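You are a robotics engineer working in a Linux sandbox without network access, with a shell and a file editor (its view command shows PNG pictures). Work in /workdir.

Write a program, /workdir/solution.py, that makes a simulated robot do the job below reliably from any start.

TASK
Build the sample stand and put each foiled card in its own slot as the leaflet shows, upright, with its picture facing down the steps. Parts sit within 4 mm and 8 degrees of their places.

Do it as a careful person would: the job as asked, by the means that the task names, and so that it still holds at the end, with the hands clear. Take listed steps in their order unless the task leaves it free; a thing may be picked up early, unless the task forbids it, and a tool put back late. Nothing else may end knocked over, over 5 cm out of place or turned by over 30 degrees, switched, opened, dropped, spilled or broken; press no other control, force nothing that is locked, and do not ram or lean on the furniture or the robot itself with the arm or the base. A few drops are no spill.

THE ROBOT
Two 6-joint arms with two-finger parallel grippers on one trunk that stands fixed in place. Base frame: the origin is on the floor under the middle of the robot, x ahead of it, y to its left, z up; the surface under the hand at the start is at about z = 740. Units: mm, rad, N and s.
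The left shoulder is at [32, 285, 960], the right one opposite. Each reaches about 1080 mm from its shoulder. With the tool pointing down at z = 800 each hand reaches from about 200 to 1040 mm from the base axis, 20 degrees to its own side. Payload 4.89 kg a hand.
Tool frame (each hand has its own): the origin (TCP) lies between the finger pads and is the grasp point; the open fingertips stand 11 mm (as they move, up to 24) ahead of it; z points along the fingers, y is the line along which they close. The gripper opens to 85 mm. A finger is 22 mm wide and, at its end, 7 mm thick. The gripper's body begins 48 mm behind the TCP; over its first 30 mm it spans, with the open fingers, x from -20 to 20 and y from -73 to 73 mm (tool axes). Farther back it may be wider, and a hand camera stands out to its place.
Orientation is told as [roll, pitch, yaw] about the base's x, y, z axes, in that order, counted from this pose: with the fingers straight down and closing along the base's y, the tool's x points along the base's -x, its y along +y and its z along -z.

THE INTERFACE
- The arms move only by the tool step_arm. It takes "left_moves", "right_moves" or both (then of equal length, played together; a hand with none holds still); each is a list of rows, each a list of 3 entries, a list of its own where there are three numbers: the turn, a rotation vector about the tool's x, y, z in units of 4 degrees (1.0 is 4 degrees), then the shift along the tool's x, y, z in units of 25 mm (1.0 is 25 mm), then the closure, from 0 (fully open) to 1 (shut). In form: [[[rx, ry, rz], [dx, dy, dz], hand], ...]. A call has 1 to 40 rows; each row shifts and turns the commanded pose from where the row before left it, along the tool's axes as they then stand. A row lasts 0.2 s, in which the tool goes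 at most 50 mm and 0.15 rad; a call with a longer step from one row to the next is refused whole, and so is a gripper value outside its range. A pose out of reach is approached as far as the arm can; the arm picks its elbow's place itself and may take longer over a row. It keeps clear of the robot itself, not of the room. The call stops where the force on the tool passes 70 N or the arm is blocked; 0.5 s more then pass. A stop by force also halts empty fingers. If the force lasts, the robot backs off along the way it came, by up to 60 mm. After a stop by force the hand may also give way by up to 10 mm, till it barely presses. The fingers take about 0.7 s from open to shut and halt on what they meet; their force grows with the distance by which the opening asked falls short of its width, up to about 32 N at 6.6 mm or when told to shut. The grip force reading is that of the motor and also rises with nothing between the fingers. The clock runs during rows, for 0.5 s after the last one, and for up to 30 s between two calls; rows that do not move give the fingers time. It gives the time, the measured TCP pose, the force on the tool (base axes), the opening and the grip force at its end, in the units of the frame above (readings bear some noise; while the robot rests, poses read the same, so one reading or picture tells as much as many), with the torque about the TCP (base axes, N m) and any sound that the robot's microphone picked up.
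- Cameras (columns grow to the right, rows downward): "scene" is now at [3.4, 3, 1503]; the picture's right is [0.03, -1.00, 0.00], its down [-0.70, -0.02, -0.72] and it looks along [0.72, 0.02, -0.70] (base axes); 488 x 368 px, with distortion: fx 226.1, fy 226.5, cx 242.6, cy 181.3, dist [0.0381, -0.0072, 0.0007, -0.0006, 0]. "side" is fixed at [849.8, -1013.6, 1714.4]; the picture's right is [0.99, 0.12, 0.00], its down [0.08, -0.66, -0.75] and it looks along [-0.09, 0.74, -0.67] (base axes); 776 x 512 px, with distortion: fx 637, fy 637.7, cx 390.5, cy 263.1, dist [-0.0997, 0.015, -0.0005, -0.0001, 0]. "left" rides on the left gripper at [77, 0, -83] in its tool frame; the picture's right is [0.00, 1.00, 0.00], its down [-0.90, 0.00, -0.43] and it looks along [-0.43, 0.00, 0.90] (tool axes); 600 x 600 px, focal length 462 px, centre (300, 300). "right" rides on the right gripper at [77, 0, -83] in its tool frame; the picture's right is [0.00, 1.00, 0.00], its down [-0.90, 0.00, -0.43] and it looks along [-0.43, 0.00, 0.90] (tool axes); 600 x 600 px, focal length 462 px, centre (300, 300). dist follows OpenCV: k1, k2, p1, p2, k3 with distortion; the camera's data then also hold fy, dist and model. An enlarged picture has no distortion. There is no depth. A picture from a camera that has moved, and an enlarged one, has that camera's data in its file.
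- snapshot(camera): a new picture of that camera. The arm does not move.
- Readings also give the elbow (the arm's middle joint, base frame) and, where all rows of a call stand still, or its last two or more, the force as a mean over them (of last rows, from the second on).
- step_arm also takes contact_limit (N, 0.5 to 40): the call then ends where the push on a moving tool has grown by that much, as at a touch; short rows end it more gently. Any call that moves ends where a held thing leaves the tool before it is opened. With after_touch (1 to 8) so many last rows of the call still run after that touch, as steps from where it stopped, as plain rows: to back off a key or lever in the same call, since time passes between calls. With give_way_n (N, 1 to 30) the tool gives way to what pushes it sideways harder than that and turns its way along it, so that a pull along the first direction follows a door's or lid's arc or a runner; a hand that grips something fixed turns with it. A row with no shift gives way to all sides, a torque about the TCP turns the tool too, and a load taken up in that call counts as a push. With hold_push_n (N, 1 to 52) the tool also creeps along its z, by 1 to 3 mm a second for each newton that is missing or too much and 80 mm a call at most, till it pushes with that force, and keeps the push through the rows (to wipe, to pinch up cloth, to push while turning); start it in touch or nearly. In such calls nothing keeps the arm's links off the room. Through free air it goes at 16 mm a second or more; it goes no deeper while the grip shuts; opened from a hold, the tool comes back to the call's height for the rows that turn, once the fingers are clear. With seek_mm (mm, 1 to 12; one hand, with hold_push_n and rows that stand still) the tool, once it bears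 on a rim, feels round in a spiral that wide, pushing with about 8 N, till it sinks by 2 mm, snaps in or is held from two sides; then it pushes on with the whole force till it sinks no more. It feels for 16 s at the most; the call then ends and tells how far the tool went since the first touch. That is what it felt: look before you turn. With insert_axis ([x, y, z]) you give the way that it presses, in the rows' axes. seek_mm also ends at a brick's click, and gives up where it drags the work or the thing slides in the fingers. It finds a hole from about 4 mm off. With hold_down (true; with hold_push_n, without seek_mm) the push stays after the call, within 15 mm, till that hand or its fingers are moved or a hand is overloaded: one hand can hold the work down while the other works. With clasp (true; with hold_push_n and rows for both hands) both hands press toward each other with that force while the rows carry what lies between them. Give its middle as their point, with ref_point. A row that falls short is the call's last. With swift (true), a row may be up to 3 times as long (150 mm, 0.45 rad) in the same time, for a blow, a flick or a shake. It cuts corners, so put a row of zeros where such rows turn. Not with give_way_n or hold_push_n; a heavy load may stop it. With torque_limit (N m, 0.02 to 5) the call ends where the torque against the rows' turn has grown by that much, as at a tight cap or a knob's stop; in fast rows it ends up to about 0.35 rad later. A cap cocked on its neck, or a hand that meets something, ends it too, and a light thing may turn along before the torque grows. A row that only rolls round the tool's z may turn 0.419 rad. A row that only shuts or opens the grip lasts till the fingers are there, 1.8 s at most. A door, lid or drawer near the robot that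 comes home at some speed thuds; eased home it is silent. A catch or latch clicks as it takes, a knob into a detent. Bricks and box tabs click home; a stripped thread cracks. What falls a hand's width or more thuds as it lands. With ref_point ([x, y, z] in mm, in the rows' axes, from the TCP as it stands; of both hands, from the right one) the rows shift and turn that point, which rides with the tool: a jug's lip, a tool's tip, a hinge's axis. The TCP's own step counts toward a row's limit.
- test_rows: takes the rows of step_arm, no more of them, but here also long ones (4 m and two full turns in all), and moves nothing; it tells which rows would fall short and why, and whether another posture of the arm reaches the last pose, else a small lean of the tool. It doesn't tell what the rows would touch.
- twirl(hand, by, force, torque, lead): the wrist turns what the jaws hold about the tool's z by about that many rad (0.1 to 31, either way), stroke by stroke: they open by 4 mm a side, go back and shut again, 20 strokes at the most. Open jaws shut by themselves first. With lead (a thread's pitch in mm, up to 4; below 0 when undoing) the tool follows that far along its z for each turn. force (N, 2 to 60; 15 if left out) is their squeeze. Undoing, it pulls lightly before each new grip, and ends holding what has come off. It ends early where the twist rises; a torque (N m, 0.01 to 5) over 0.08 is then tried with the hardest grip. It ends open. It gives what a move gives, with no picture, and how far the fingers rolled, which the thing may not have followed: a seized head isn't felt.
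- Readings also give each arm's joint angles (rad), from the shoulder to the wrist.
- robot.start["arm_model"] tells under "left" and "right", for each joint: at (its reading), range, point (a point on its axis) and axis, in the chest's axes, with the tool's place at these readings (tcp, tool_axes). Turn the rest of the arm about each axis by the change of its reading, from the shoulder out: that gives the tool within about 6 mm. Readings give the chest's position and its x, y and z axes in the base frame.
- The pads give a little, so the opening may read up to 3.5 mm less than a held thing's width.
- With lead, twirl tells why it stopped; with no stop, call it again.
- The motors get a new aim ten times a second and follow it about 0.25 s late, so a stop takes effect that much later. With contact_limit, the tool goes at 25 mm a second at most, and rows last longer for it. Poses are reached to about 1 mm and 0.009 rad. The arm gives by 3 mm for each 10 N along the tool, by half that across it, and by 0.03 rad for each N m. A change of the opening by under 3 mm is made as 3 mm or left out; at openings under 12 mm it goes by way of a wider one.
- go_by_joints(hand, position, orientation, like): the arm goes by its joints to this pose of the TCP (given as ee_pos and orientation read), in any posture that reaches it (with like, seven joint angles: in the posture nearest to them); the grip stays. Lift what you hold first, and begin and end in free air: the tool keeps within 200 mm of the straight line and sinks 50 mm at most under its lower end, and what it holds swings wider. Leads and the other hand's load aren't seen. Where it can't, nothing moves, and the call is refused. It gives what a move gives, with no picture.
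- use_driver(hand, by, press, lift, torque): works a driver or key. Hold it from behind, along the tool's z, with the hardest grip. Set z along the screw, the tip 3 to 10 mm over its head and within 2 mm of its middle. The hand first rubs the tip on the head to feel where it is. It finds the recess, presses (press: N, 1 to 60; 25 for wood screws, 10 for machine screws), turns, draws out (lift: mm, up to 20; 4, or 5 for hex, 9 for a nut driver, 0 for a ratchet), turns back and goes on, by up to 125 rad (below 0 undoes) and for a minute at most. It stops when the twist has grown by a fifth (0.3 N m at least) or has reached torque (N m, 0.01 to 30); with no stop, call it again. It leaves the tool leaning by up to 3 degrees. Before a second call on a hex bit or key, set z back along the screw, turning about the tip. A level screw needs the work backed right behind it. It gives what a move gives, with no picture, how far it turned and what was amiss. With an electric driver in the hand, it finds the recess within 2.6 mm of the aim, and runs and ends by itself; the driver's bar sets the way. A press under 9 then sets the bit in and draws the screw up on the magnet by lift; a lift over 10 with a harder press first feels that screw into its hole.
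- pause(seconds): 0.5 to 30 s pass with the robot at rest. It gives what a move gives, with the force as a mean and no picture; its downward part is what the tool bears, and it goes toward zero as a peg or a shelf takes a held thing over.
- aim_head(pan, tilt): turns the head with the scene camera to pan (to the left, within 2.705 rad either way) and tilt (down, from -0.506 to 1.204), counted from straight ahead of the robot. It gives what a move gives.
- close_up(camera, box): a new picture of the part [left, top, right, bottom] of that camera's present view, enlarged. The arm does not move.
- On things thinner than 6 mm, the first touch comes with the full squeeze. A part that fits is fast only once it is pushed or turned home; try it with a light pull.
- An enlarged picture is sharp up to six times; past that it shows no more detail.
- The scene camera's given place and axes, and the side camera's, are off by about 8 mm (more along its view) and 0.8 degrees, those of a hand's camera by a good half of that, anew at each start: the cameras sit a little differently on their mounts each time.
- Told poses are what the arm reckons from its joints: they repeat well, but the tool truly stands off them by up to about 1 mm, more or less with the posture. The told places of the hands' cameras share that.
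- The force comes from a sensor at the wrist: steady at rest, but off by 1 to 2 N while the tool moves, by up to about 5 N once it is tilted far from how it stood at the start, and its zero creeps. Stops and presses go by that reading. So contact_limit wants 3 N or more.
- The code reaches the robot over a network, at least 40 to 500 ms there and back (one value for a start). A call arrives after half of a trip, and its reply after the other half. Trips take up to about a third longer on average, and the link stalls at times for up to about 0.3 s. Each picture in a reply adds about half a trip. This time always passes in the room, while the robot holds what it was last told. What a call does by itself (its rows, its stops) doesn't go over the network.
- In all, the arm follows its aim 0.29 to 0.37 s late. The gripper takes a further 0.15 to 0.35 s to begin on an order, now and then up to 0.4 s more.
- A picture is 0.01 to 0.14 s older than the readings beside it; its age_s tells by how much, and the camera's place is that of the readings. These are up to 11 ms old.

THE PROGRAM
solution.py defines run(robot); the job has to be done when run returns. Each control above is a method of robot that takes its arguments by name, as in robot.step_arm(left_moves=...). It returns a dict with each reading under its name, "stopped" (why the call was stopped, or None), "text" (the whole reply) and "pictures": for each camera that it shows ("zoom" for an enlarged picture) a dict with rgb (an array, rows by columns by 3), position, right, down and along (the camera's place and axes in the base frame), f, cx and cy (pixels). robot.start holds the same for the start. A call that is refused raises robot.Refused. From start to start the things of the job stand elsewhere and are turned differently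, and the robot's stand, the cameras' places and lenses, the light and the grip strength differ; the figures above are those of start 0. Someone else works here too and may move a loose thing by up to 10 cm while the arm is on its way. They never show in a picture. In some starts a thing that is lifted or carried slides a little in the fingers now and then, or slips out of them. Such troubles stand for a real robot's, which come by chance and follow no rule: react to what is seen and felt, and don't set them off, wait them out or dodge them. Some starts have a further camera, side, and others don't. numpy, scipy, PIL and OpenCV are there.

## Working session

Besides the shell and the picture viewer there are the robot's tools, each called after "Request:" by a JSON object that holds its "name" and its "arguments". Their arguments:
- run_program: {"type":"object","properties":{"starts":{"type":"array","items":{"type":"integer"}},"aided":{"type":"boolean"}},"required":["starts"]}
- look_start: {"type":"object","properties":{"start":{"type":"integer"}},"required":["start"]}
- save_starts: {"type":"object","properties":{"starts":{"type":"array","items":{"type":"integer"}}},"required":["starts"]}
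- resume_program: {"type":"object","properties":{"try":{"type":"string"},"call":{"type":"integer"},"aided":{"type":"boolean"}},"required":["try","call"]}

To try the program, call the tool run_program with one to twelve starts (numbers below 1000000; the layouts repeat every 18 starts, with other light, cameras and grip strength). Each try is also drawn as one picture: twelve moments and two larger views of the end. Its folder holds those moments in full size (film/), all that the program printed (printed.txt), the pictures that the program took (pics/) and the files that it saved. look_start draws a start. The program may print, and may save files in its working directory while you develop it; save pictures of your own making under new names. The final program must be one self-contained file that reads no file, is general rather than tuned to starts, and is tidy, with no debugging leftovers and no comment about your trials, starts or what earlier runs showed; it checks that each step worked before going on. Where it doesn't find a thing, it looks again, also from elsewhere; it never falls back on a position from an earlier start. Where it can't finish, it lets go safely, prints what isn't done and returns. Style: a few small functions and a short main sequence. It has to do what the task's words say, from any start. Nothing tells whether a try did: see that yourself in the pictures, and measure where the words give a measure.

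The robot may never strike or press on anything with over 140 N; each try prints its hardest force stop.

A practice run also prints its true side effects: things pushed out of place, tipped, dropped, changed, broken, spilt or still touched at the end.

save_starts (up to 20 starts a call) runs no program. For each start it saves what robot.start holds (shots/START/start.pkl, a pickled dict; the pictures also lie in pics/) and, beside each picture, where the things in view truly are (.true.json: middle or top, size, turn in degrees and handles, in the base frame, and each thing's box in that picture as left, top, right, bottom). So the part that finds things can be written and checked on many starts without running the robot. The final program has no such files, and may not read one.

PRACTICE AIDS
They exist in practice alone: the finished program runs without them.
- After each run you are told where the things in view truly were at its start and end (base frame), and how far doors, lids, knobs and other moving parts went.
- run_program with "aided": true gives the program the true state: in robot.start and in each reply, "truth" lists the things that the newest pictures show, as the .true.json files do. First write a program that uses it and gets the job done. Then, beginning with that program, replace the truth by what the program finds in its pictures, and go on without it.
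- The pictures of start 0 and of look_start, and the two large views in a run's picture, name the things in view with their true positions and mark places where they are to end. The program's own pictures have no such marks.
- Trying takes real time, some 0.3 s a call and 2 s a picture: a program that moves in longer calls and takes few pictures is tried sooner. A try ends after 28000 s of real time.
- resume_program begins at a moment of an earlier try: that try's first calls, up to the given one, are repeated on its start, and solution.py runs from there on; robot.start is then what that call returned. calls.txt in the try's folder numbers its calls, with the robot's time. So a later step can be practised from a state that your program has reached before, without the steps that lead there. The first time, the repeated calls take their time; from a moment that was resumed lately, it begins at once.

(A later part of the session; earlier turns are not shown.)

View /workdir/pics/m.png

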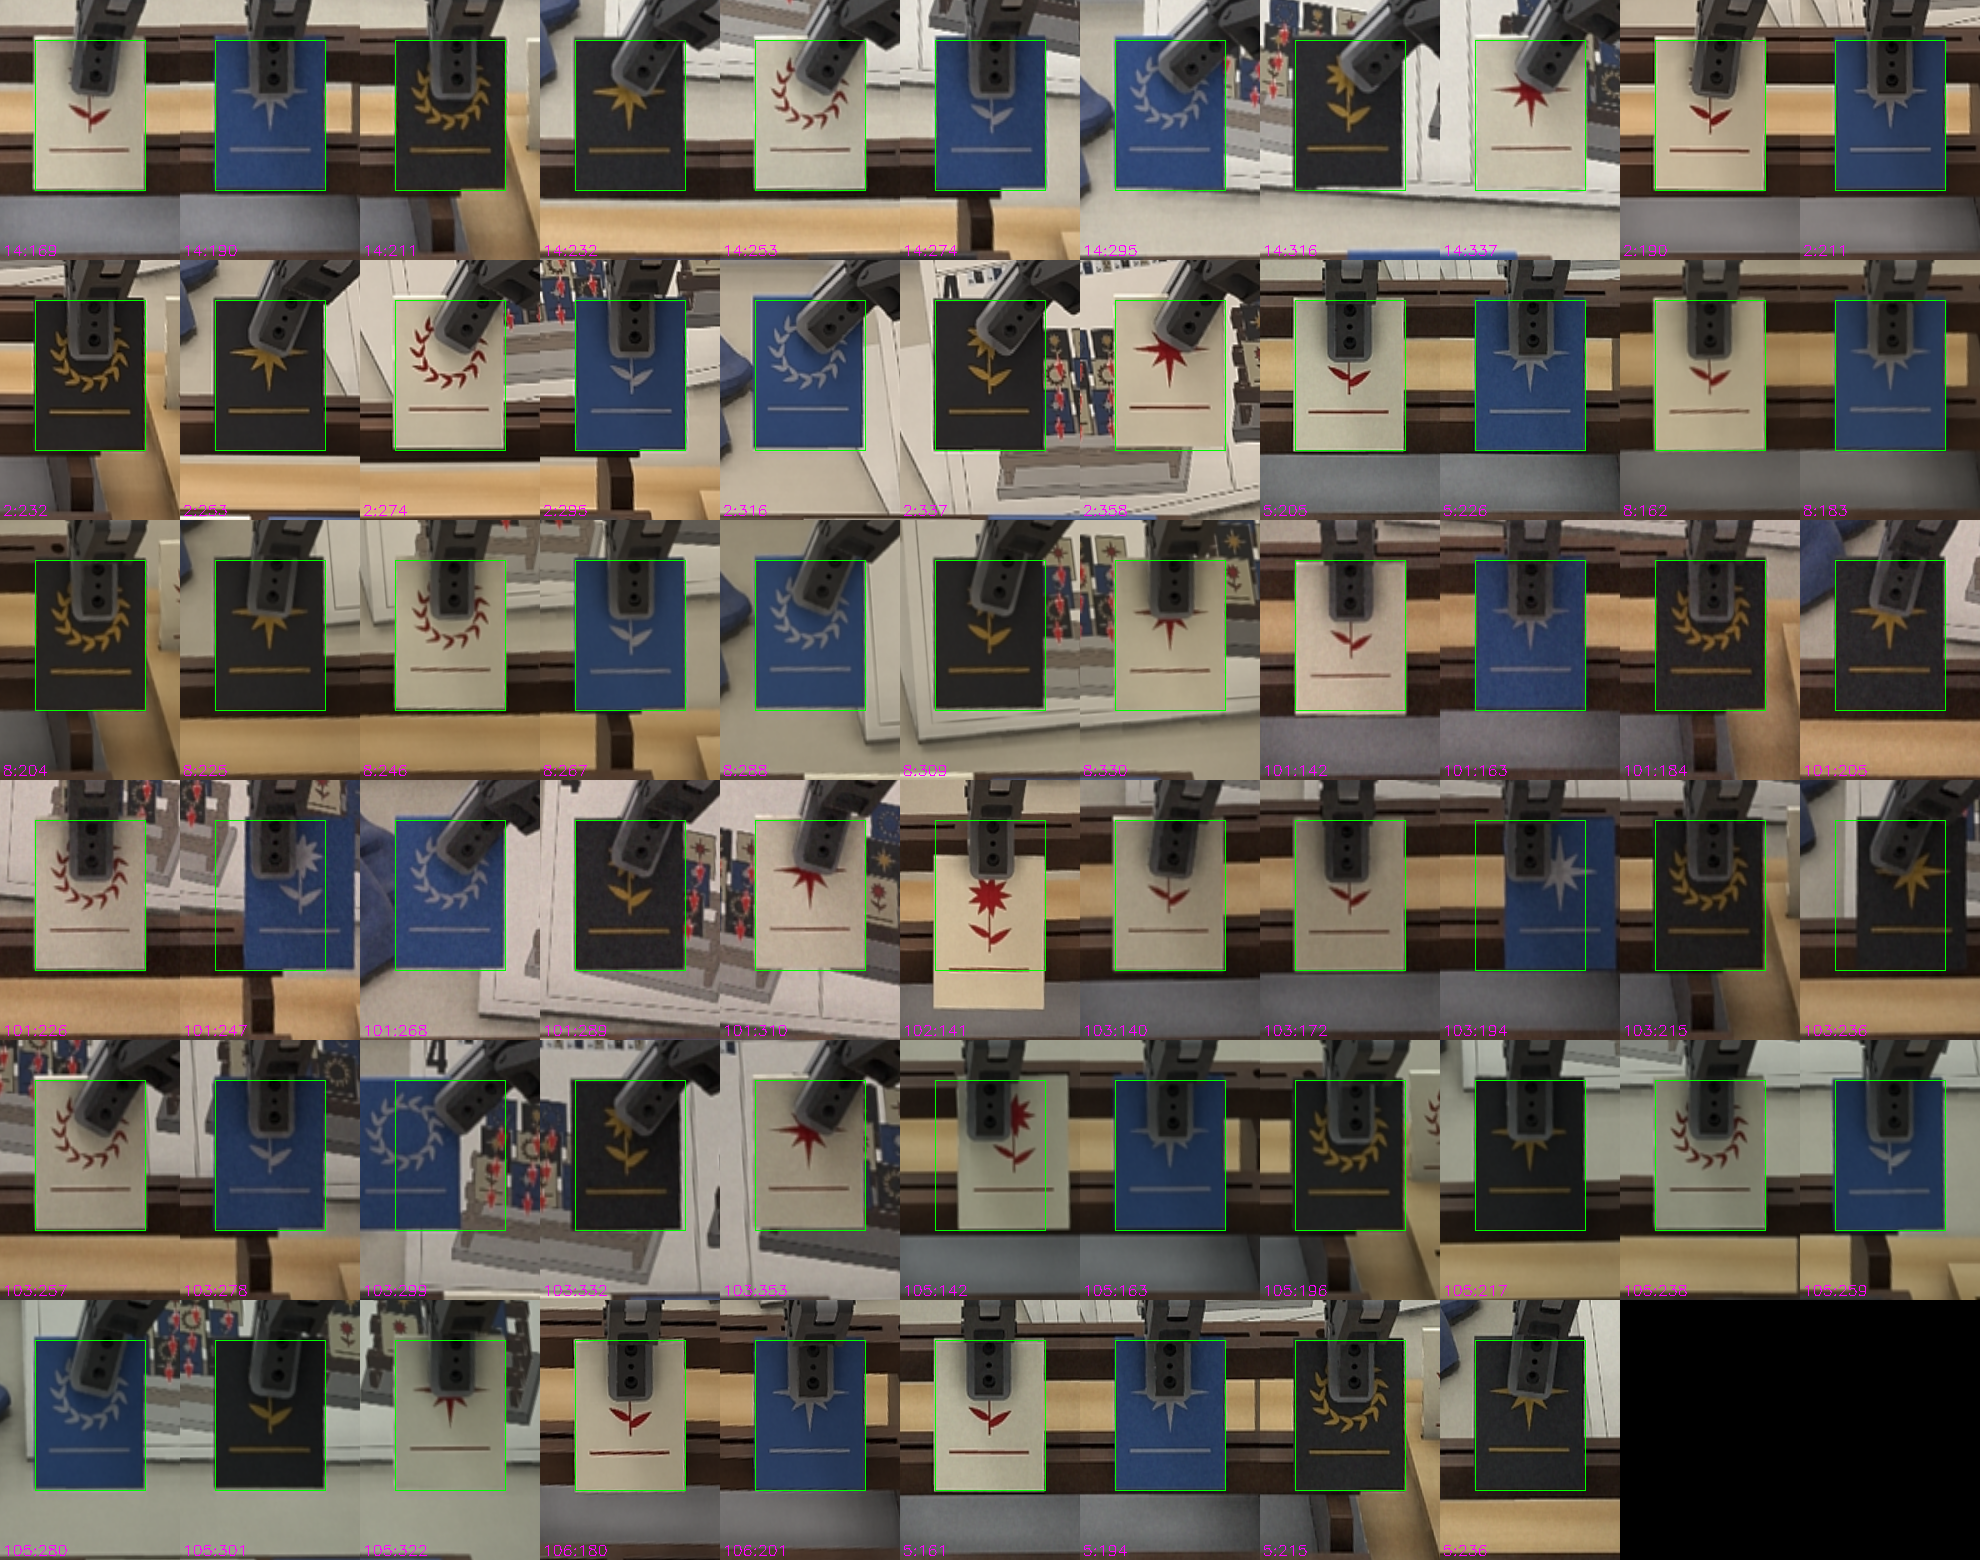

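```bash
cd /workdir && wc -l core.py devhook.py && cat core.py | sed -n 1,420p
```

```text
 1082 core.py
  103 devhook.py
 1185 total
"""Builds the stepped sample stand and fills it with the nine foiled cards.

Lengths are in mm, angles in degrees, poses are 4 x 4 matrices. A part's own frame has its origin in
the middle of its underside, x along its length, y across it (the way the fingers close) and z up.
"""
import itertools

import cv2
import numpy as np
from numpy.linalg import inv, norm
from scipy.ndimage import gaussian_filter1d, maximum_filter1d
from scipy.optimize import linear_sum_assignment
from scipy.spatial import cKDTree
from scipy.spatial.transform import Rotation

# The leaflet's arrangement: rows from the lowest step up, each from left to right as seen from the front.
LEAFLET = ((("cream", "flower"), ("blue", "star"), ("black", "wreath")),
           (("black", "star"), ("cream", "wreath"), ("blue", "flower")),
           (("blue", "wreath"), ("black", "flower"), ("cream", "star")))
TABLE_Z = 740.0
GROOVE, PEG, SLOT = 10.0, 11.0, 12.0     # how deep a cheek, a rail and a card go in
TOUCH = 3.5                              # the force (N) that counts as a touch
LIFT = 35.0                              # takes a part clear of its socket
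STEPS = ((-44, 30), (0, 56), (44, 82))   # a cheek's pegs: place along it, height of the tread
PEG_SPAN, SLOT_PITCH = 105.0, 64.0
RACK_SLOTS = [(x, y) for y in (-222, -308) for x in (-100, -50, 0, 50, 100)]


class Trouble(Exception):
    """A step did not work out."""


# ---------------------------------------------------------------- geometry

def shift(x=0.0, y=0.0, z=0.0):
    pose = np.eye(4)
    pose[:3, 3] = x, y, z
    return pose


def turn(x=0.0, y=0.0, z=0.0):
    pose = np.eye(4)
    pose[:3, :3] = Rotation.from_rotvec([x, y, z], degrees=True).as_matrix()
    return pose


def apply(pose, points):
    return np.asarray(points, float) @ pose[:3, :3].T + pose[:3, 3]


def spin_of(pose):
    return Rotation.from_matrix(pose[:3, :3]).as_rotvec(degrees=True)


def heading(direction):
    return np.degrees(np.arctan2(direction[1], direction[0]))


def apart(a, b):
    """Distance and angle between two poses."""
    return norm(a[:3, 3] - b[:3, 3]), norm(spin_of(inv(a) @ b))


def solids(placed):
    """Centres, axes and half sizes of the boxes in a list of (pose, boxes)."""
    return (np.vstack([apply(pose, boxes.mean(1)) for pose, boxes in placed]),
            np.vstack([np.tile(pose[:3, :3].T, (len(boxes), 1, 1)) for pose, boxes in placed]),
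            np.vstack([(boxes[:, 1] - boxes[:, 0]) / 2 for _, boxes in placed]))


def gap(first, second):
    """A lower bound of the distance between two sets of solids, by separating axes."""
    (centre_a, axes_a, half_a), (centre_b, axes_b, half_b) = first, second
    a, b = np.broadcast_arrays(axes_a[:, None], axes_b[None])
    axes = np.concatenate([a, b, np.cross(a[:, :, :, None], b[:, :, None]).reshape(*a.shape[:2], 9, 3)], 2)
    axes /= np.maximum(norm(axes, axis=3, keepdims=True), 1e-6)
    spans = (abs(axes @ a.swapaxes(2, 3)) @ half_a[:, None, :, None]
             + abs(axes @ b.swapaxes(2, 3)) @ half_b[None, :, :, None])
    return (abs(axes @ (centre_b[None] - centre_a[:, None])[..., None]) - spans).max(2).min()


def hidden(points, eye, blockers):
    """Which of the points lie behind one of the solids, seen from the eye."""
    result = np.zeros(len(points), bool)
    for centre, axes, half in zip(*blockers):
        origin, ray = axes @ (eye - centre), (points - eye) @ axes.T + 1e-9
        near, far = (0.05 - half - origin) / ray, (half - 0.05 - origin) / ray
        enter, leave = np.minimum(near, far).max(1), np.maximum(near, far).min(1)
        result |= (enter < leave) & (enter < 1) & (leave > 0)
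    return result


# ---------------------------------------------------------------- models of the parts and the gripper

def box(x, y, length, width, bottom, top):
    return (x - length / 2, y - width / 2, bottom), (x + length / 2, y + width / 2, top)


def loop(corners):
    return list(zip(corners, corners[1:] + corners[:1]))


def rectangle(x, y, length, width, z):
    return loop([(x + i * length / 2, y + j * width / 2, z) for i, j in ((-1, -1), (1, -1), (1, 1), (-1, 1))])


def circle(x, radius, z):
    return loop([(x + radius * np.cos(a), radius * np.sin(a), z) for a in np.arange(10) * np.pi / 5])


def prism(profile, width):
    near, far = ([(x, y, z) for x, z in profile] for y in (-width / 2, width / 2))
    return loop(near) + loop(far) + list(zip(near, far))


def block(length, width, height):
    return prism([(-length / 2, 0), (length / 2, 0), (length / 2, height), (-length / 2, height)], width)


class Shape:
    """Boxes that fill a thing, and points along its edges with the edges' directions."""

    def __init__(self, name, boxes, edges, spacing=2.5):
        self.name, self.boxes = name, np.array(boxes, float)
        self.size = np.ptp(self.boxes.reshape(-1, 3), axis=0)
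        points, tangents = [], []
        for a, b in np.array(edges, float):
            count = max(2, round(norm(b - a) / spacing))
            points += [a + (b - a) * (i + 1) / (count + 1) for i in range(count)]
            tangents += [(b - a) / norm(b - a)] * count
        self.points, self.tangents = np.array(points), np.array(tangents)


BOARD = Shape("board", [box(0, 0, 320, 720, 0, 12), box(0, -265, 250, 160, 12, 24)],
              rectangle(0, 0, 320, 720, 12), 8)
PLINTH = Shape("plinth", [box(0, 0, 156, 250, 0, 18)],
               block(156, 250, 18) + [e for y in (-PEG_SPAN, PEG_SPAN) for e in rectangle(0, y, 133.5, 13.5, 18)], 4)
CHEEK = Shape("cheek", [box(x / 2 + 22, 0, 88 - x, 12, 0, z) for x, z in STEPS]
              + [box(x, 0, 7, 7, z, z + 11) for x, z in STEPS],
              prism([(-66, 0), (66, 0), (66, 82), (22, 82), (22, 56), (-22, 56), (-22, 30), (-66, 30)], 12))
RAIL = Shape("rail", [box(0, 0, 234, 20, 0, 18)],
             block(234, 20, 18) + circle(-PEG_SPAN, 3.85, 18) + circle(PEG_SPAN, 3.85, 18)
             + [e for i in (-1, 0, 1) for e in rectangle(i * SLOT_PITCH, 0, 56.2, 3.3, 18)])
CARD = Shape("card", [box(0, 0, 55, 2, 0, 75)], block(55, 2, 75))
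OPEN_PADS = Shape("pads", [box(0, 0, 1, 1, -70, -69)],
                  [((11.5, s * y, -22), (11.5, s * y, 4)) for s in (-1, 1) for y in (44.15, 49.25)]
                  + [((-5.5, s * 42.6, 9.75), (6.5, s * 42.6, 9.75)) for s in (-1, 1)], 0.6)
DEPTH = {CHEEK: GROOVE, RAIL: PEG, CARD: SLOT}
PLACES = ([(CHEEK, side) for side in (-1, 1)] + [(RAIL, step) for step in range(3)]
          + [(CARD, step, slot) for step in range(3) for slot in range(3)])
DOWN = turn(y=180)
HAND_CAMERA = shift(77, 0, -83) @ turn(y=-25.5) @ turn(z=90)


def fingertip(opening):
    """How far the fingertips stand ahead of the TCP."""
    return np.sqrt(57.5 ** 2 - (opening / 2 - 5.6) ** 2) - 33.5


def gripper_boxes(opening):
    """The gripper in its tool frame: exact pads, and the rest with a margin."""
    tip, inner = fingertip(opening), opening / 2
    boxes = [box(0, 0, 84, 84, -260, -72), box(0, 0, 44, 138 + opening / 6, -100, -46),
             box(70, 0, 66, 34, -125, -76), box(-50, 0, 30, 40, -140, -90)]
    for side in (-1, 1):
        boxes += [box(0, side * (inner + 3.5), 22, 7, tip - 36, tip),
                  box(0, side * (inner + 10), 18, 8, tip - 36, tip - 10),
                  box(0, side * (inner + 11), 40, 20, tip - 50, tip - 35),
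                  box(0, side * (inner + 21), 44, 36, -50, tip - 45)]
    return np.array(boxes)


class Thing:
    """A part or a camera's mount. While a hand holds it, its pose counts in that hand's tool frame."""

    def __init__(self, shape, pose, holder=None):
        self.shape, self.pose, self.holder = shape, pose, holder
        self.pivot = np.zeros(3)   # the point about which it is likely to turn
        self.label = None          # a card's colour and motif
        self.origin = pose         # where it was picked up

    def world(self, view=None):
        if self.holder is None:
            return self.pose
        return (view.tools[self.holder] if view else self.holder.pose) @ self.pose


# ---------------------------------------------------------------- pictures

class View:
    """A picture, the camera that took it, and how the hands stood."""

    def __init__(self, picture, base, mount, hands):
        self.rgb = picture["rgb"][..., :3].astype(np.float32)
        self.image = 16 * np.sqrt(self.rgb + 5)
        self.focal, self.centre = picture["f"], np.array([picture["cx"], picture["cy"]]) - 0.5
        self.base, self.mount = base, mount
        self.outdated = None   # a thing that may have shifted since
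        self.tools = {hand: hand.pose for hand in hands}
        self.grippers = [(hand.pose, gripper_boxes(hand.opening)) for hand in hands]

    @property
    def camera(self):
        return self.base @ self.mount.pose

    def project(self, points):
        local = apply(inv(self.camera), points)
        return local[..., :2] / np.maximum(local[..., 2:], 1) * self.focal + self.centre

    def contains(self, pixels, margin=3):
        return ((pixels > margin) & (pixels < np.array(self.rgb.shape[1::-1]) - 1 - margin)).all(-1)

    def blockers(self, things):
        """Whatever may hide an edge; the box round the camera itself does not."""
        own = [(pose, boxes[~((abs(apply(inv(pose), self.camera[:3, 3]) - boxes.mean(1))
                               < np.ptp(boxes, axis=1) / 2 + 8).all(1))]) for pose, boxes in self.grippers]
        return solids(own + [(t.world(self), t.shape.boxes) for t in things])


def sample(image, pixels, outside=0.0):
    pixels = np.clip(pixels, -9, 9999).astype(np.float32)
    return cv2.remap(image, pixels[..., 0], pixels[..., 1], cv2.INTER_LINEAR, borderValue=(outside,) * 3)


def edge_lines(view, thing, chosen=slice(None)):
    """Where a thing's edge points should be in a view: in space, in pixels, and the normals there."""
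    pose, shape = thing.world(view), thing.shape
    points = apply(pose, shape.points[chosen])
    pixels = view.project(points)
    along = view.project(points + 0.1 * shape.tangents[chosen] @ pose[:3, :3].T) - pixels
    return points, pixels, along[:, ::-1] * (1, -1) / (norm(along, axis=1, keepdims=True) + 1e-9)


def clear_edges(view, things):
    """For each thing, its edge points that are in sight and not crowded by another edge; of a card, the outline counts."""
    points, pixels, normals = (np.vstack(part) for part in zip(*(edge_lines(view, t) for t in things)))
    owner = np.repeat(np.arange(len(things)), [len(t.shape.points) for t in things])
    pads, card, stale = np.array([(t.shape is OPEN_PADS, t.shape is CARD, t is view.outdated) for t in things])[owner].T
    good = view.contains(pixels) & ~stale
    good[good] = pads[good] | ~hidden(points[good], view.camera[:3, 3], view.blockers(things))
    middles = view.project([apply(t.world(view), t.shape.boxes[0].mean(0)) for t in things])
    outward = abs(((pixels - middles[owner]) * normals).sum(1))
    pairs = np.flatnonzero(good)[cKDTree(pixels[good]).query_pairs(8, output_type="ndarray")]
    i, j = np.vstack([pairs, pairs[:, ::-1]]).T
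    across = abs(((pixels[i] - pixels[j]) * normals[i]).sum(1))
    crowded = (abs((normals[i] * normals[j]).sum(1)) > 0.97) & (across > 0.9) & (across < 2.8)
    good[i[crowded & ~(card[i] & (owner[i] == owner[j]) & (outward[i] > outward[j]))]] = False
    return {thing: np.flatnonzero(good[owner == k]) for k, thing in enumerate(things)}


def best_slide(strength, offsets, normals, reach):
    """How far each edge moves under the shift in the picture that lays the most edges on strong ones."""
    answer = maximum_filter1d(strength / (strength + 8), 3 + 2 * int(reach / 8), axis=1)
    steps = np.linspace(-reach, reach, 2 * int(min(reach, 20)) + 3)
    slides = np.array([s for s in itertools.product(steps, steps) if np.hypot(*s) <= reach])
    columns = np.rint((slides @ normals.T - offsets[0]) / (offsets[1] - offsets[0])).astype(int)
    rarity = 1 / (15 + (abs(normals @ normals.T) > 0.85).sum(1))
    scores = answer[np.arange(len(normals)), columns] @ rarity * (1 - 0.12 * norm(slides, axis=1) / reach)
    return normals @ slides[scores.argmax()]


def match_edges(view, thing, chosen, reach):
    """The picture's edges within reach (mm) of the model's: which points have one, where, and its normal."""
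    points, pixels, normals = edge_lines(view, thing, chosen)
    reach = max(reach * view.focal / np.median(norm(points - view.camera[:3, 3], axis=1)), 1.0)
    offsets = np.arange(-np.ceil(reach) - 5, np.ceil(reach) + 5.1, 0.5)
    across = pixels[:, None] + normals[:, None] * offsets[:, None]
    profile = sum(sample(view.image, across + k * normals[:, None, ::-1] * (1, -1)) for k in (-1, 0, 1)) / 3
    strength = 2 * norm(gaussian_filter1d(profile, 1.3, axis=1, order=1), axis=2) * view.contains(across)
    expected = best_slide(strength, offsets, normals, reach) if reach > 2.5 else np.zeros(len(pixels))
    left, peak, right = strength[:, :-2], strength[:, 1:-1], strength[:, 2:]
    gate = max(1.5, reach / 5)
    worth = peak * np.exp(-0.5 * ((offsets[1:-1] - expected[:, None]) / gate) ** 2)
    worth *= (peak >= left) & (peak > right) & (left * right > 0)
    pick = np.arange(len(pixels)), worth.argmax(1)
    bend = np.minimum(left[pick] - 2 * peak[pick] + right[pick], -1e-6)
    found = offsets[1:-1][pick[1]] + 0.25 * (left[pick] - right[pick]) / bend
    good = worth[pick] > 2.5
    return chosen[good], (pixels + normals * found[:, None])[good], normals[good], gate


def edge_terms(view, thing, match, loose):
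    """The misses of matched edges in pixels, and how they change as each of the loose things moves."""
    chosen, found, normals, _ = match
    to_camera = inv(view.camera) @ thing.world(view)
    local = apply(to_camera, thing.shape.points[chosen])
    flat = local[:, :2] / local[:, 2:]
    misses = ((flat * view.focal + view.centre - found) * normals).sum(1)
    slope = np.c_[normals, -(normals * flat).sum(1)] * view.focal / local[:, 2:]
    changes = np.zeros((len(chosen), len(loose), 6))
    for k, item in enumerate(loose):
        if item is thing:
            own = slope @ to_camera[:3, :3]
            changes[:, k] = np.c_[own, np.radians(np.cross(thing.shape.points[chosen] - thing.pivot, own))]
        elif item is view.mount:
            changes[:, k] = -np.c_[slope, np.radians(np.cross(local, slope))]
    return misses, changes.reshape(len(chosen), 6 * len(loose))


def fit(views, things, loose, anchors=(), reaches=(4, 1.5, 0)):
    """Moves the loose things and mounts until the models' edges lie on those in the views.

    loose gives each one's doubt along and about its own axes; anchors are matched but stay as they are.
    Returns for each matched thing the share of its visible edges that the views bear out.
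    """
    stiffness = np.concatenate(list(loose.values())) ** -2.0
    first, state = [item.pose for item in loose], np.zeros(len(stiffness))
    matched = [item for item in (*loose, *anchors) if item.shape]
    for reach in reaches:
        sight = {view: clear_edges(view, things) for view in views}
        matches = [(view, t, match_edges(view, t, sight[view][t], reach))
                   for view in views for t in matched if len(sight[view][t]) > 8]
        for slack in (4, 2, 1, 1, 1):
            normal, pull = np.diag(stiffness), stiffness * state
            for view, thing, match in matches:
                misses, changes = edge_terms(view, thing, match, loose)
                weights = 0.5 / (1 + (misses / (slack * match[3] / 3)) ** 2)
                normal, pull = normal + changes.T * weights @ changes, pull + changes.T @ (weights * misses)
            state = state - np.linalg.solve(normal, pull)
            for item, pose, change in zip(loose, first, state.reshape(-1, 6)):
                item.pose = pose @ shift(*item.pivot + change[:3]) @ turn(*change[3:]) @ shift(*-item.pivot)
    hits = dict.fromkeys(matched, 0)
    for view, thing, match in matches:
        hits[thing] += (abs(edge_terms(view, thing, match, loose)[0]) < 1).sum()
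    return {t: hits[t] / max(30, sum(len(sight[view][t]) for view in views)) for t in matched}


def around(step):
    return [shift(x, y) for x in (0, -step, step) for y in (0, -step, step)]


def search(views, things, loose, changes, reaches=(8, 3, 1.5, 0)):
    """Fits once for each change to the first loose thing's starting pose; keeps the best fit and returns its share."""
    thing, first, results = next(iter(loose)), [item.pose for item in loose], []
    for change in changes:
        thing.pose = first[0] @ shift(*thing.pivot) @ change @ shift(*-thing.pivot)
        share = fit(views, things, loose, reaches=reaches)[thing]
        results.append((share - 0.03 * bool(results), [item.pose for item in loose]))
        for item, pose in zip(loose, first):
            item.pose = pose
    share, poses = max(results, key=lambda result: result[0])
    for item, pose in zip(loose, poses):
        item.pose = pose
    return share


# ---------------------------------------------------------------- finding things

CELL = 2.0
GRID = np.stack(np.meshgrid(np.arange(480, 1160, CELL), np.arange(-560, 560, CELL), indexing="ij"), -1)
LAYERS = TABLE_Z + np.arange(3, 126, 6.0)


def from_above(view, image, z, outside=0.0):
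    return sample(image, view.project(np.dstack([GRID, np.full(GRID.shape[:2], z)])), outside)


def warmth(rgb):
    return (rgb[..., 0] - rgb[..., 2]) / (rgb[..., 0] + rgb[..., 2] + 1)


def slab(mask, shape, z):
    """A slab of that shape, laid where the mask best fills its rim and leaves its surroundings free."""
    size, found = mask.shape[::-1], []
    for yaw in np.arange(-45, 45, 1.5):
        warp = cv2.getRotationMatrix2D((size[0] / 2, size[1] / 2), yaw, 1)
        turned = cv2.warpAffine(mask.astype(np.float32), warp, size, flags=cv2.WARP_INVERSE_MAP)
        inner, edge, outer = (cv2.boxFilter(turned, -1, np.rint((shape.size[1::-1] + rim) / CELL).astype(int) | 1,
                                            normalize=False) for rim in (-40, 0, 40))
        _, score, _, at = cv2.minMaxLoc((2 * edge - inner - outer) * CELL ** 2 / (40 * shape.size[:2].sum()))
        found.append((score, yaw, (warp @ (*at, 1))[::-1] * CELL + GRID[0, 0]))
    score, yaw, place = max(found, key=lambda each: each[0])
    if score < 0.3:
        raise Trouble(f"the {shape.name} is not in sight")
    return Thing(shape, shift(*place, z) @ turn(z=yaw))


def find_board_and_plinth(view):
    """The board is the warm patch on the table, the plinth the grey one on the board."""
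    rgb = cv2.GaussianBlur(from_above(view, view.rgb, TABLE_Z + 20), (0, 0), 1.5)
    warm, green = warmth(rgb), rgb[..., 1]
    grey = np.median(warm[green > 60])
    wood = (warm > grey + 0.14) & (green > 50)
    pale = (warm < grey + 0.06) & (green > 0.55 * np.median(green[wood]))
    return [slab(wood, BOARD, TABLE_Z), slab(pale, PLINTH, TABLE_Z + 12)]


def dark_wood(view):
    """1 where a picture shows the dark wood of cheeks and rails, 0 where not, 2 where a hand is in the way."""
    rgb = cv2.GaussianBlur(view.rgb, (0, 0), 0.8) + 4
    green, warm = rgb[..., 1], warmth(rgb)
    bright, rosy = np.percentile(green, 70), np.log(rgb[..., 0] * rgb[..., 2] / green ** 2)
    rosy = np.clip(rosy - np.median(rosy[green > bright]), -0.06, 0.1)
    dark = np.clip((0.7 + 2 * rosy - green / bright) / 0.16, 0, 1)
    dark *= (warm > np.median(warm[green > bright]) - 0.3) & (warm > -0.08)
    dark = cv2.morphologyEx(dark.astype(np.float32), cv2.MORPH_CLOSE, np.ones((3, 3)))
    rows, columns = np.mgrid[2:rgb.shape[0]:4, 2:rgb.shape[1]:4]
    rays = np.c_[(np.c_[columns.ravel(), rows.ravel()] - view.centre) / view.focal, np.ones(rows.size)]
    covered = hidden(apply(view.camera, 1500 * rays), view.camera[:3, 3], view.blockers([])).reshape(rows.shape)
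    dark[cv2.resize(covered.astype(np.float32), dark.shape[::-1]) > 0] = 2
    return dark


def carve(views, known):
    """A grid of cells in layers: near 1 where all views that see a cell show dark wood that no known thing explains."""
    masks = [dark_wood(view) for view in views]
    cells = np.array([np.min([from_above(v, m, z, 2.0) for v, m in zip(views, masks)], 0) for z in LAYERS])
    cells[cells > 1] = 0
    index = np.nonzero(cells)
    points = np.c_[GRID[index[1:]], LAYERS[index[0]]]
    for thing in known:
        cells[tuple(i[within(thing.shape, apply(inv(thing.world()), points), 3)] for i in index)] = 0
    return cells


def within(shape, points, margin):
    low, high = shape.boxes[:, 0] - margin, shape.boxes[:, 1] + margin
    return ((points[:, None] > low) & (points[:, None] < high)).all(2).any(1)
```

```bash
cd /workdir && sed -n 420,760p core.py
```

```text
def ground(places, supports):
    """The height of the table or of what lies flat on it, at each of these places."""
    heights = np.full(len(places), TABLE_Z)
    for centre, axes, half in zip(*solids([(t.pose, t.shape.boxes) for t in supports])):
        over = (abs((places - centre[:2]) @ axes[:2, :2].T) < half[:2]).all(1)
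        heights[over] = np.maximum(heights[over], centre[2] + half[2])
    return heights


def proposals(cells, shape, supports, rest=np.eye(4)):
    """Poses, best first, at which a shape that rests this way fills the carved cells and leaves a free rim."""
    cloud = np.random.default_rng(0).uniform(-0.5, 0.5, (6000, 3)) * (shape.size + 30) + (0, 0, shape.size[2] / 2)
    corners = apply(rest, shape.boxes.reshape(-1, 3))
    rest = shift(*-(corners.max(0) + corners.min(0))[:2] / 2, -corners[:, 2].min()) @ rest
    cloud = cloud[apply(rest, cloud)[:, 2] > 3]
    inner = cloud[within(shape, cloud, -2)][:60]
    outer = cloud[within(shape, cloud, 15) & ~within(shape, cloud, 6)][:90]
    probes = apply(rest, np.vstack([inner, outer]))
    weights = np.r_[np.full(len(inner), 1 / len(inner)), np.full(len(outer), -1 / len(outer))]
    places = GRID[::2, ::2][cells[1:7].max(0)[::2, ::2] > 0.6]
    places = np.c_[places, ground(places, supports)]
    yaws, scores = np.arange(0, 360, 4), []
    for yaw in yaws:
        index = (places[:, None] + apply(turn(z=yaw), probes) - (*GRID[0, 0], LAYERS[0])) / (CELL, CELL, 6)
        i, j, k = np.clip(np.rint(index).astype(int), 0, np.array(cells.shape)[[1, 2, 0]] - 1).transpose(2, 0, 1)
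        scores.append(cells[k, i, j] @ weights)
    scores = np.array(scores)
    while scores.size and scores.max() > 0.35:
        turned, at = np.unravel_index(scores.argmax(), scores.shape)
        yield shift(*places[at]) @ turn(z=yaws[turned]) @ rest
        offset = apply(inv(shift(*places[at]) @ turn(z=yaws[turned])), places)
        scores[:, (abs(offset[:, 0]) < 50) & (abs(offset[:, 1]) < 14)] = 0


def card_face(views, card, things):
    """The upper part of a card's face at 1 mm a pixel, from the view that shows the most of it."""
    x, z = np.meshgrid(np.arange(22, -23, -1), np.arange(70, 29, -1))
    points = apply(card.pose, np.stack([x, np.full(x.shape, 1.2), z], -1))

    def shown(view):
        pixels = view.project(points)
        seen = ~hidden(points.reshape(-1, 3), view.camera[:3, 3], view.blockers(things)) & view.contains(pixels).ravel()
        return seen.mean() ** 6 * cv2.contourArea(pixels[[0, 0, -1, -1], [0, -1, -1, 0]].astype(np.float32))

    view = max(views, key=shown)
    return sample(view.rgb, view.project(points)) / np.percentile(view.rgb[..., 1], 70), x, z


def likeness(face, x, z):
    """How well a card's face agrees with each colour and each motif."""
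    paper = np.median(face.reshape(-1, 3), axis=0)
    foil = cv2.GaussianBlur(norm(face - paper, axis=2).astype(np.float32), (0, 0), 1.2)
    radius, level = np.hypot(x, z - 49.5), abs(z - 49.5)
    motifs = {"wreath": abs(radius - 14.5) < 3,
              "star": (radius < 6) | ((radius < 14) & (np.minimum(abs(x), level) < 1.5)),
              "flower": (np.hypot(x, z - 57) < 8) | ((abs(x) < 9) & (abs(z - 37 - abs(x) / 2) < 2))}
    scores = {name: np.corrcoef(foil.ravel(), mask.ravel())[0, 1] for name, mask in motifs.items()}
    blue = -3 * warmth(paper)
    return {**scores, "blue": blue, "cream": paper[0] - blue / 2, "black": 0.7 - paper[2] - blue / 2}


def label_cards(views, cards, labels, things):
    """Shares the labels out among the cards so that they agree best with the faces."""
    scores = [likeness(*card_face(views, card, things)) for card in cards]
    table = [[score[colour] + score[motif] for colour, motif in labels] for score in scores]
    for i, j in zip(*linear_sum_assignment(np.reshape(table, (len(cards), len(labels))), maximize=True)):
        cards[i].label = labels[j]


# ---------------------------------------------------------------- the robot

class Hand:
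    """One arm with its gripper and camera."""

    def __init__(self, start, name):
        self.name, self.side = name, 1 if name == "left" else -1
        self.shoulder = np.add(start["arm_model"][name]["point"][0], start["chest position"])
        self.mount = Thing(None, HAND_CAMERA)
        self.home = shift(560, self.side * 430, TABLE_Z + 290) @ DOWN
        self.closure = 0.0
        self.read(start)

    def read(self, reply):
        self.pose = shift(*reply[self.name + "_ee_pos"])
        self.pose[:3, :3] = Rotation.from_euler("xyz", reply[self.name + "_orientation"]).as_matrix() @ DOWN[:3, :3]
        self.opening = max(0.0, reply[self.name + "_gripper_width"])

    def posture(self, pose):
        """The reach that is left at a pose, and the angle of the last joint there."""
        wrist = pose[:3, 3] - 242 * pose[:3, 2] - self.shoulder
        bearing = np.radians(heading(wrist)) + self.side * np.arcsin(127 / max(norm(wrist[:2]), 127))
        axis = np.array([-np.sin(bearing), np.cos(bearing), 0])
        link = np.cross(pose[:3, 2], axis)
        link /= norm(link)
        spare = 817 - norm(np.cross(wrist - 100 * link, axis))
        return spare, np.degrees(np.arctan2(pose[:3, 1] @ link, -pose[:3, 0] @ link))

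    def spare(self, pose):
        """The reach that is left at a pose and a little above it; none if the last joint is near its stop."""
        spare, roll = self.posture(pose)
        return min(spare, self.posture(shift(z=LIFT) @ pose)[0]) if abs(roll) < 165 else 0

    def drawn_in(self, pose, margin=15):
        """The pose, moved toward the shoulder as far as it takes to reach it."""
        inward = self.shoulder[:2] - pose[:2, 3]
        for _ in range(60):
            if self.posture(pose)[0] > margin:
                break
            pose = shift(*5 * inward / norm(inward)) @ pose
        return pose

    def rows(self, poses, stride):
        """step_arm rows that lead from the present pose through the given ones."""
        rows, now = [], self.pose
        for goal in poses:
            spin, way = spin_of(inv(now) @ goal), goal[:3, 3] - now[:3, 3]
            count = int(max(norm(way) / stride, norm(spin) / 8)) + 1
            for _ in range(count):
                rows.append([(spin / count / 4).tolist(), (way @ now[:3, :3] / count / 25).tolist(), self.closure])
                now = shift(*way / count) @ now @ turn(*spin / count)
        return rows


class Bench:
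    """The robot and what it knows of the things on the table."""

    def __init__(self, robot):
        self.robot = robot
        self.left, self.right = self.hands = [Hand(robot.start, name) for name in ("left", "right")]
        self.head = np.eye(4)   # how the head's camera stands off its told pose
        self.board = self.plinth = None
        self.things = []
        self.built = {}   # the parts in the stand, by their place
        self.surveyed = False

    def loose(self, *shapes):
        return [t for t in self.things if t.shape in shapes and t not in self.built.values()]

    def todo(self):
        return [place for place in PLACES if place not in self.built]

    def step(self, hand, rows, **options):
        """Plays rows and returns why they were stopped, if they were."""
        for first in range(0, len(rows), 40):
            reply = self.robot.step_arm(**{hand.name + "_moves": rows[first:first + 40]}, **options)
            for each in self.hands:
                each.read(reply)
            if reply["stopped"]:
                return reply["stopped"]
        return None

    def move(self, hand, *poses, stride=40):
        stopped = self.step(hand, hand.rows(poses, stride) + [[[0, 0, 0], [0, 0, 0], hand.closure]])
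        if stopped:
            raise Trouble(f"the {hand.name} hand was stopped: {stopped}")

    def feel(self, hand, pose, stride):
        """Goes toward a pose in short rows until it touches something; returns the distance left."""
        self.step(hand, hand.rows([pose], stride), contact_limit=TOUCH)
        return apart(hand.pose, pose)[0]

    def seek(self, hand):
        """Presses the held part lightly on a rim and feels round until it sinks in."""
        self.step(hand, [[[0, 0, 0], [0, 0, 0], hand.closure]] * 3, hold_push_n=8, seek_mm=2.5,
                  insert_axis=(-hand.pose[2, :3]).tolist())

    def grip(self, hand, opening):
        hand.closure = float(np.clip(1 - opening / 85, 0, 1))
        self.step(hand, [[[0, 0, 0], [0, 0, 0], hand.closure]] * 2)

    def look(self, hand):
        return View(self.robot.snapshot(camera=hand.name)["pictures"][hand.name], hand.pose, hand.mount, self.hands)

    def watch(self, point, width):
        """An enlarged picture from the head of a field about this wide round a point."""
        scene = self.robot.start["pictures"]["scene"]
        camera = shift(*scene["position"])
        camera[:3, :3] = Rotation.from_matrix(np.c_[scene["right"], scene["down"], scene["along"]]).as_matrix()
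        view = View(scene, camera, Thing(None, self.head), self.hands)
        size = np.array(scene["rgb"].shape[1::-1])
        field = size * np.clip(width / norm(point - camera[:3, 3]) * view.focal / size[0], 1 / 6, 1)
        corner = np.clip(view.project(point) - field / 2, 0, size - field)
        reply = self.robot.close_up(camera="scene", box=np.rint([*corner, *corner + field]).astype(int).tolist())
        return View(reply["pictures"]["zoom"], camera, view.mount, self.hands)

    def obstacles(self, skip=(), table=True):
        placed = [(t.pose, t.shape.boxes) for t in self.things if t not in skip and not t.holder]
        return solids(placed + table * [(np.eye(4), np.array([box(1000, 0, 1000, 2000, TABLE_Z - 50, TABLE_Z)]))])


# ---------------------------------------------------------------- moving about

def paths(hand, start, goal):
    """Ways between two poses, lowest first: up, across while turning about the vertical, and down."""
    swing = (heading(goal[:2, 1]) - heading(start[:2, 1]) + 180) % 360 - 180
    tilt = spin_of(inv(start) @ turn(z=-swing) @ goal)
    wanted = hand.posture(start)[1] - hand.posture(goal)[1]
    swing = min((swing - 360, swing, swing + 360), key=lambda s: abs(s - wanted))
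    for rise, bow in itertools.product((0, 20, 45, 75, 110), (0, 1, -1)):
        height = max(start[2, 3], goal[2, 3]) + rise
        count = int(max(norm(goal[:2, 3] - start[:2, 3]) / 30, abs(swing) / 7.5, norm(tilt) / 7.5)) + 1
        path = []
        for t in np.linspace(0, 1, count + 1):
            share = np.clip((t * (1 + abs(bow)) - (bow < 0), t * (1 + abs(bow)) - (bow > 0)), 0, 1)
            pose = turn(z=swing * t) @ start @ turn(*tilt * t)
            pose[:3, 3] = *start[:2, 3] + share * (goal[:2, 3] - start[:2, 3]), height
            path.append(hand.drawn_in(pose, min(12, hand.posture(start)[0] - 1, hand.posture(goal)[0] - 1)))
        yield path + [goal]


def free(path, load, obstacles, margin):
    """Whether boxes that ride with the tool keep off the obstacles all along a path."""
    for a, b in zip(path, path[1:]):
        for t in np.linspace(1, 0, int(norm(b[:3, 3] - a[:3, 3]) / 20) + 1, endpoint=False):
            tool = shift(*(t - 1) * (b[:3, 3] - a[:3, 3])) @ b
            if gap(solids([(tool @ pose, boxes) for pose, boxes in load]), obstacles) < margin:
                return False
    return True


def route(hand, start, goal, load, obstacles):
    """The first way that keeps clear, or as clear as its own ends are."""
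    ends = min(gap(solids([(end @ pose, boxes) for pose, boxes in load]), obstacles) for end in (start, goal))
    for path in paths(hand, start, goal):
        across = path[:-1]
        if (all(abs(hand.posture(pose)[1]) < 173 for pose in path) and free(across[:1] + across, load, obstacles, 12)
                and all(free(leg, load, obstacles, min(ends - 1, 4)) for leg in ([start, path[0]], path[-2:]))):
            return path
    return None


def travel(bench, hand, goal, opening=None):
    """Takes a hand to a pose through free air, setting empty fingers to an opening on the way."""
    load = [(np.eye(4), gripper_boxes(w)) for w in {hand.opening, opening or hand.opening}]
    load += [(t.pose, t.shape.boxes) for t in bench.things if t.holder is hand]
    path = route(hand, hand.pose, goal, load, bench.obstacles())
    if path is None:
        raise Trouble(f"no free way for the {hand.name} hand")
    if opening:
        hand.closure = max(0.0, 1 - opening / 85)
    bench.move(hand, *path)


def park(bench, *hands):
    for hand in hands:
        if apart(hand.pose, hand.home)[0] > 20:
            travel(bench, hand, hand.home)


def visit(bench, hand, frame, stations):
    """Views from stations given as (x, y, z, yaw, lean) in a frame, with the other hand out of the way."""
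    park(bench, *(other for other in bench.hands if other is not hand))
    views = []
    for x, y, z, yaw, lean in stations:
        travel(bench, hand, hand.drawn_in(frame @ shift(x, y, z) @ turn(z=yaw) @ turn(y=-lean) @ DOWN, 25), 85)
        views.append(bench.look(hand))
    return views


# ---------------------------------------------------------------- the stand

def supports(bench, place):
    """The things that the part at a place goes into; None for one that is not in the stand yet."""
    shape, index = place[:2]
    if shape is CHEEK:
        return [bench.plinth]
    return [bench.built.get(under) for under in ([(CHEEK, 1), (CHEEK, -1)] if shape is RAIL else [(RAIL, index)])]


def seat(bench, place):
    """The pose of the part at a place, from where its supports were last seen."""
    (shape, index), under = place[:2], [thing.pose for thing in supports(bench, place)]
    if shape is CHEEK:
        return shift(*apply(under[0], (0, index * PEG_SPAN, 18 - GROOVE))) @ turn(z=heading(under[0][:2, 0]))
    if shape is CARD:
        ends = sorted(apply(under[0], [(-1, 0, 18), (1, 0, 18)]), key=lambda end: -end @ bench.plinth.pose[:3, 1])
        along = (1 - place[2]) * SLOT_PITCH
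    else:
        ends, along = [apply(pose, (STEPS[index][0], 0, STEPS[index][1])) for pose in under], 0
    return shift(*np.mean(ends, 0)) @ turn(z=heading(ends[0] - ends[1])) @ shift(along, 0, -SLOT * (shape is CARD))


def seated(bench, place, part, share):
    """Whether a part that was just fitted with this share sits in its place."""
    middle = shift(z=part.shape.size[2] / 2)
    distance, angle = apart(part.pose @ middle, seat(bench, place) @ middle)
    return share > 0.3 and distance < 3.6 and angle < 7


def wanted(place):
    return LEAFLET[place[1]][place[2]] if place[0] is CARD else None


def describe(place):
    if place[0] is CHEEK:
        return "left cheek" if place[1] > 0 else "right cheek"
    return " ".join([*(wanted(place) or ()), place[0].name, f"of step {place[1] + 1}"])


# ---------------------------------------------------------------- the survey

LYING = (8, 8, 0.5, 0.2, 0.2, 5)        # doubts along and about a thing's axes, for fit()
TUMBLED = (8, 8, 6, 12, 3, 5)
STANDING = (1.5, 1.5, 0.5, 0.4, 0.3, 0.5)
SLOTTED = (2, 2, 0.5, 1, 0.5, 1)
HELD = (3, 0.3, 1.5, 0.3, 3, 0.3)
HEAD = (0.5, 0.5, 0.5, 0.15, 0.15, 0.05)
LENGTHWISE = [shift(-13), shift(13)]    # further starting poses, for search()
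SLID = [shift(-9), shift(9), shift(z=-7), turn(y=-9), turn(y=9)]


def calibrate(bench, hand):
    """Looks at the plinth from three sides to find how the hand's camera really sits."""
    side = hand.side
    views = visit(bench, hand, bench.plinth.pose, [(-50, side * 120, 220, -side * 90, 0),
                                                   (-130, side * 40, 230, 0, 0), (-50, side * 40, 200, side * 90, -10)])
    plinth, pads = bench.plinth, Thing(OPEN_PADS, np.eye(4), hand)
    board = inv(plinth.pose) @ bench.board.pose
    hand.mount.pose = HAND_CAMERA
    loose = {plinth: (30, 30, 0.01, 0.02, 0.02, 4), hand.mount: (4, 4, 6, 0.6, 0.6, 0.6)}
    search(views, [plinth], loose, around(24), (20, 12, 6, 3))
    search(views, [plinth], loose, around(7), (6, 3, 1.5, 0))
    loose = {plinth: (3, 3, 1, 0.02, 0.02, 1), hand.mount: (2, 2, 2, 0.4, 0.4, 0.4)}
    if min(fit(views, [plinth, pads], loose, [pads], (4, 2, 1, 0)).values()) < 0.65:
        raise Trouble("the plinth was not recognised")
    bench.board.pose = plinth.pose @ board
    return views


def identify(bench, views, shape, pose):
    """The thing of that shape near a proposed pose, if the views bear one out."""
    best, best_share = None, 0.55
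    for roll, doubt in ((0, LYING), (20, TUMBLED), (-20, TUMBLED)):
        thing = Thing(shape, pose @ shift(z=6 * abs(roll) / 20) @ turn(x=roll))
        share = fit(views, bench.things + [thing], {thing: doubt}, reaches=(22, 10, 4, 1.5, 0))[thing]
        if share > 0.45:
            share = search(views, bench.things + [thing], thing, doubt, LENGTHWISE)
        if share > best_share + 0.03:
            best, best_share = thing, share
        if best_share > 0.75:
```

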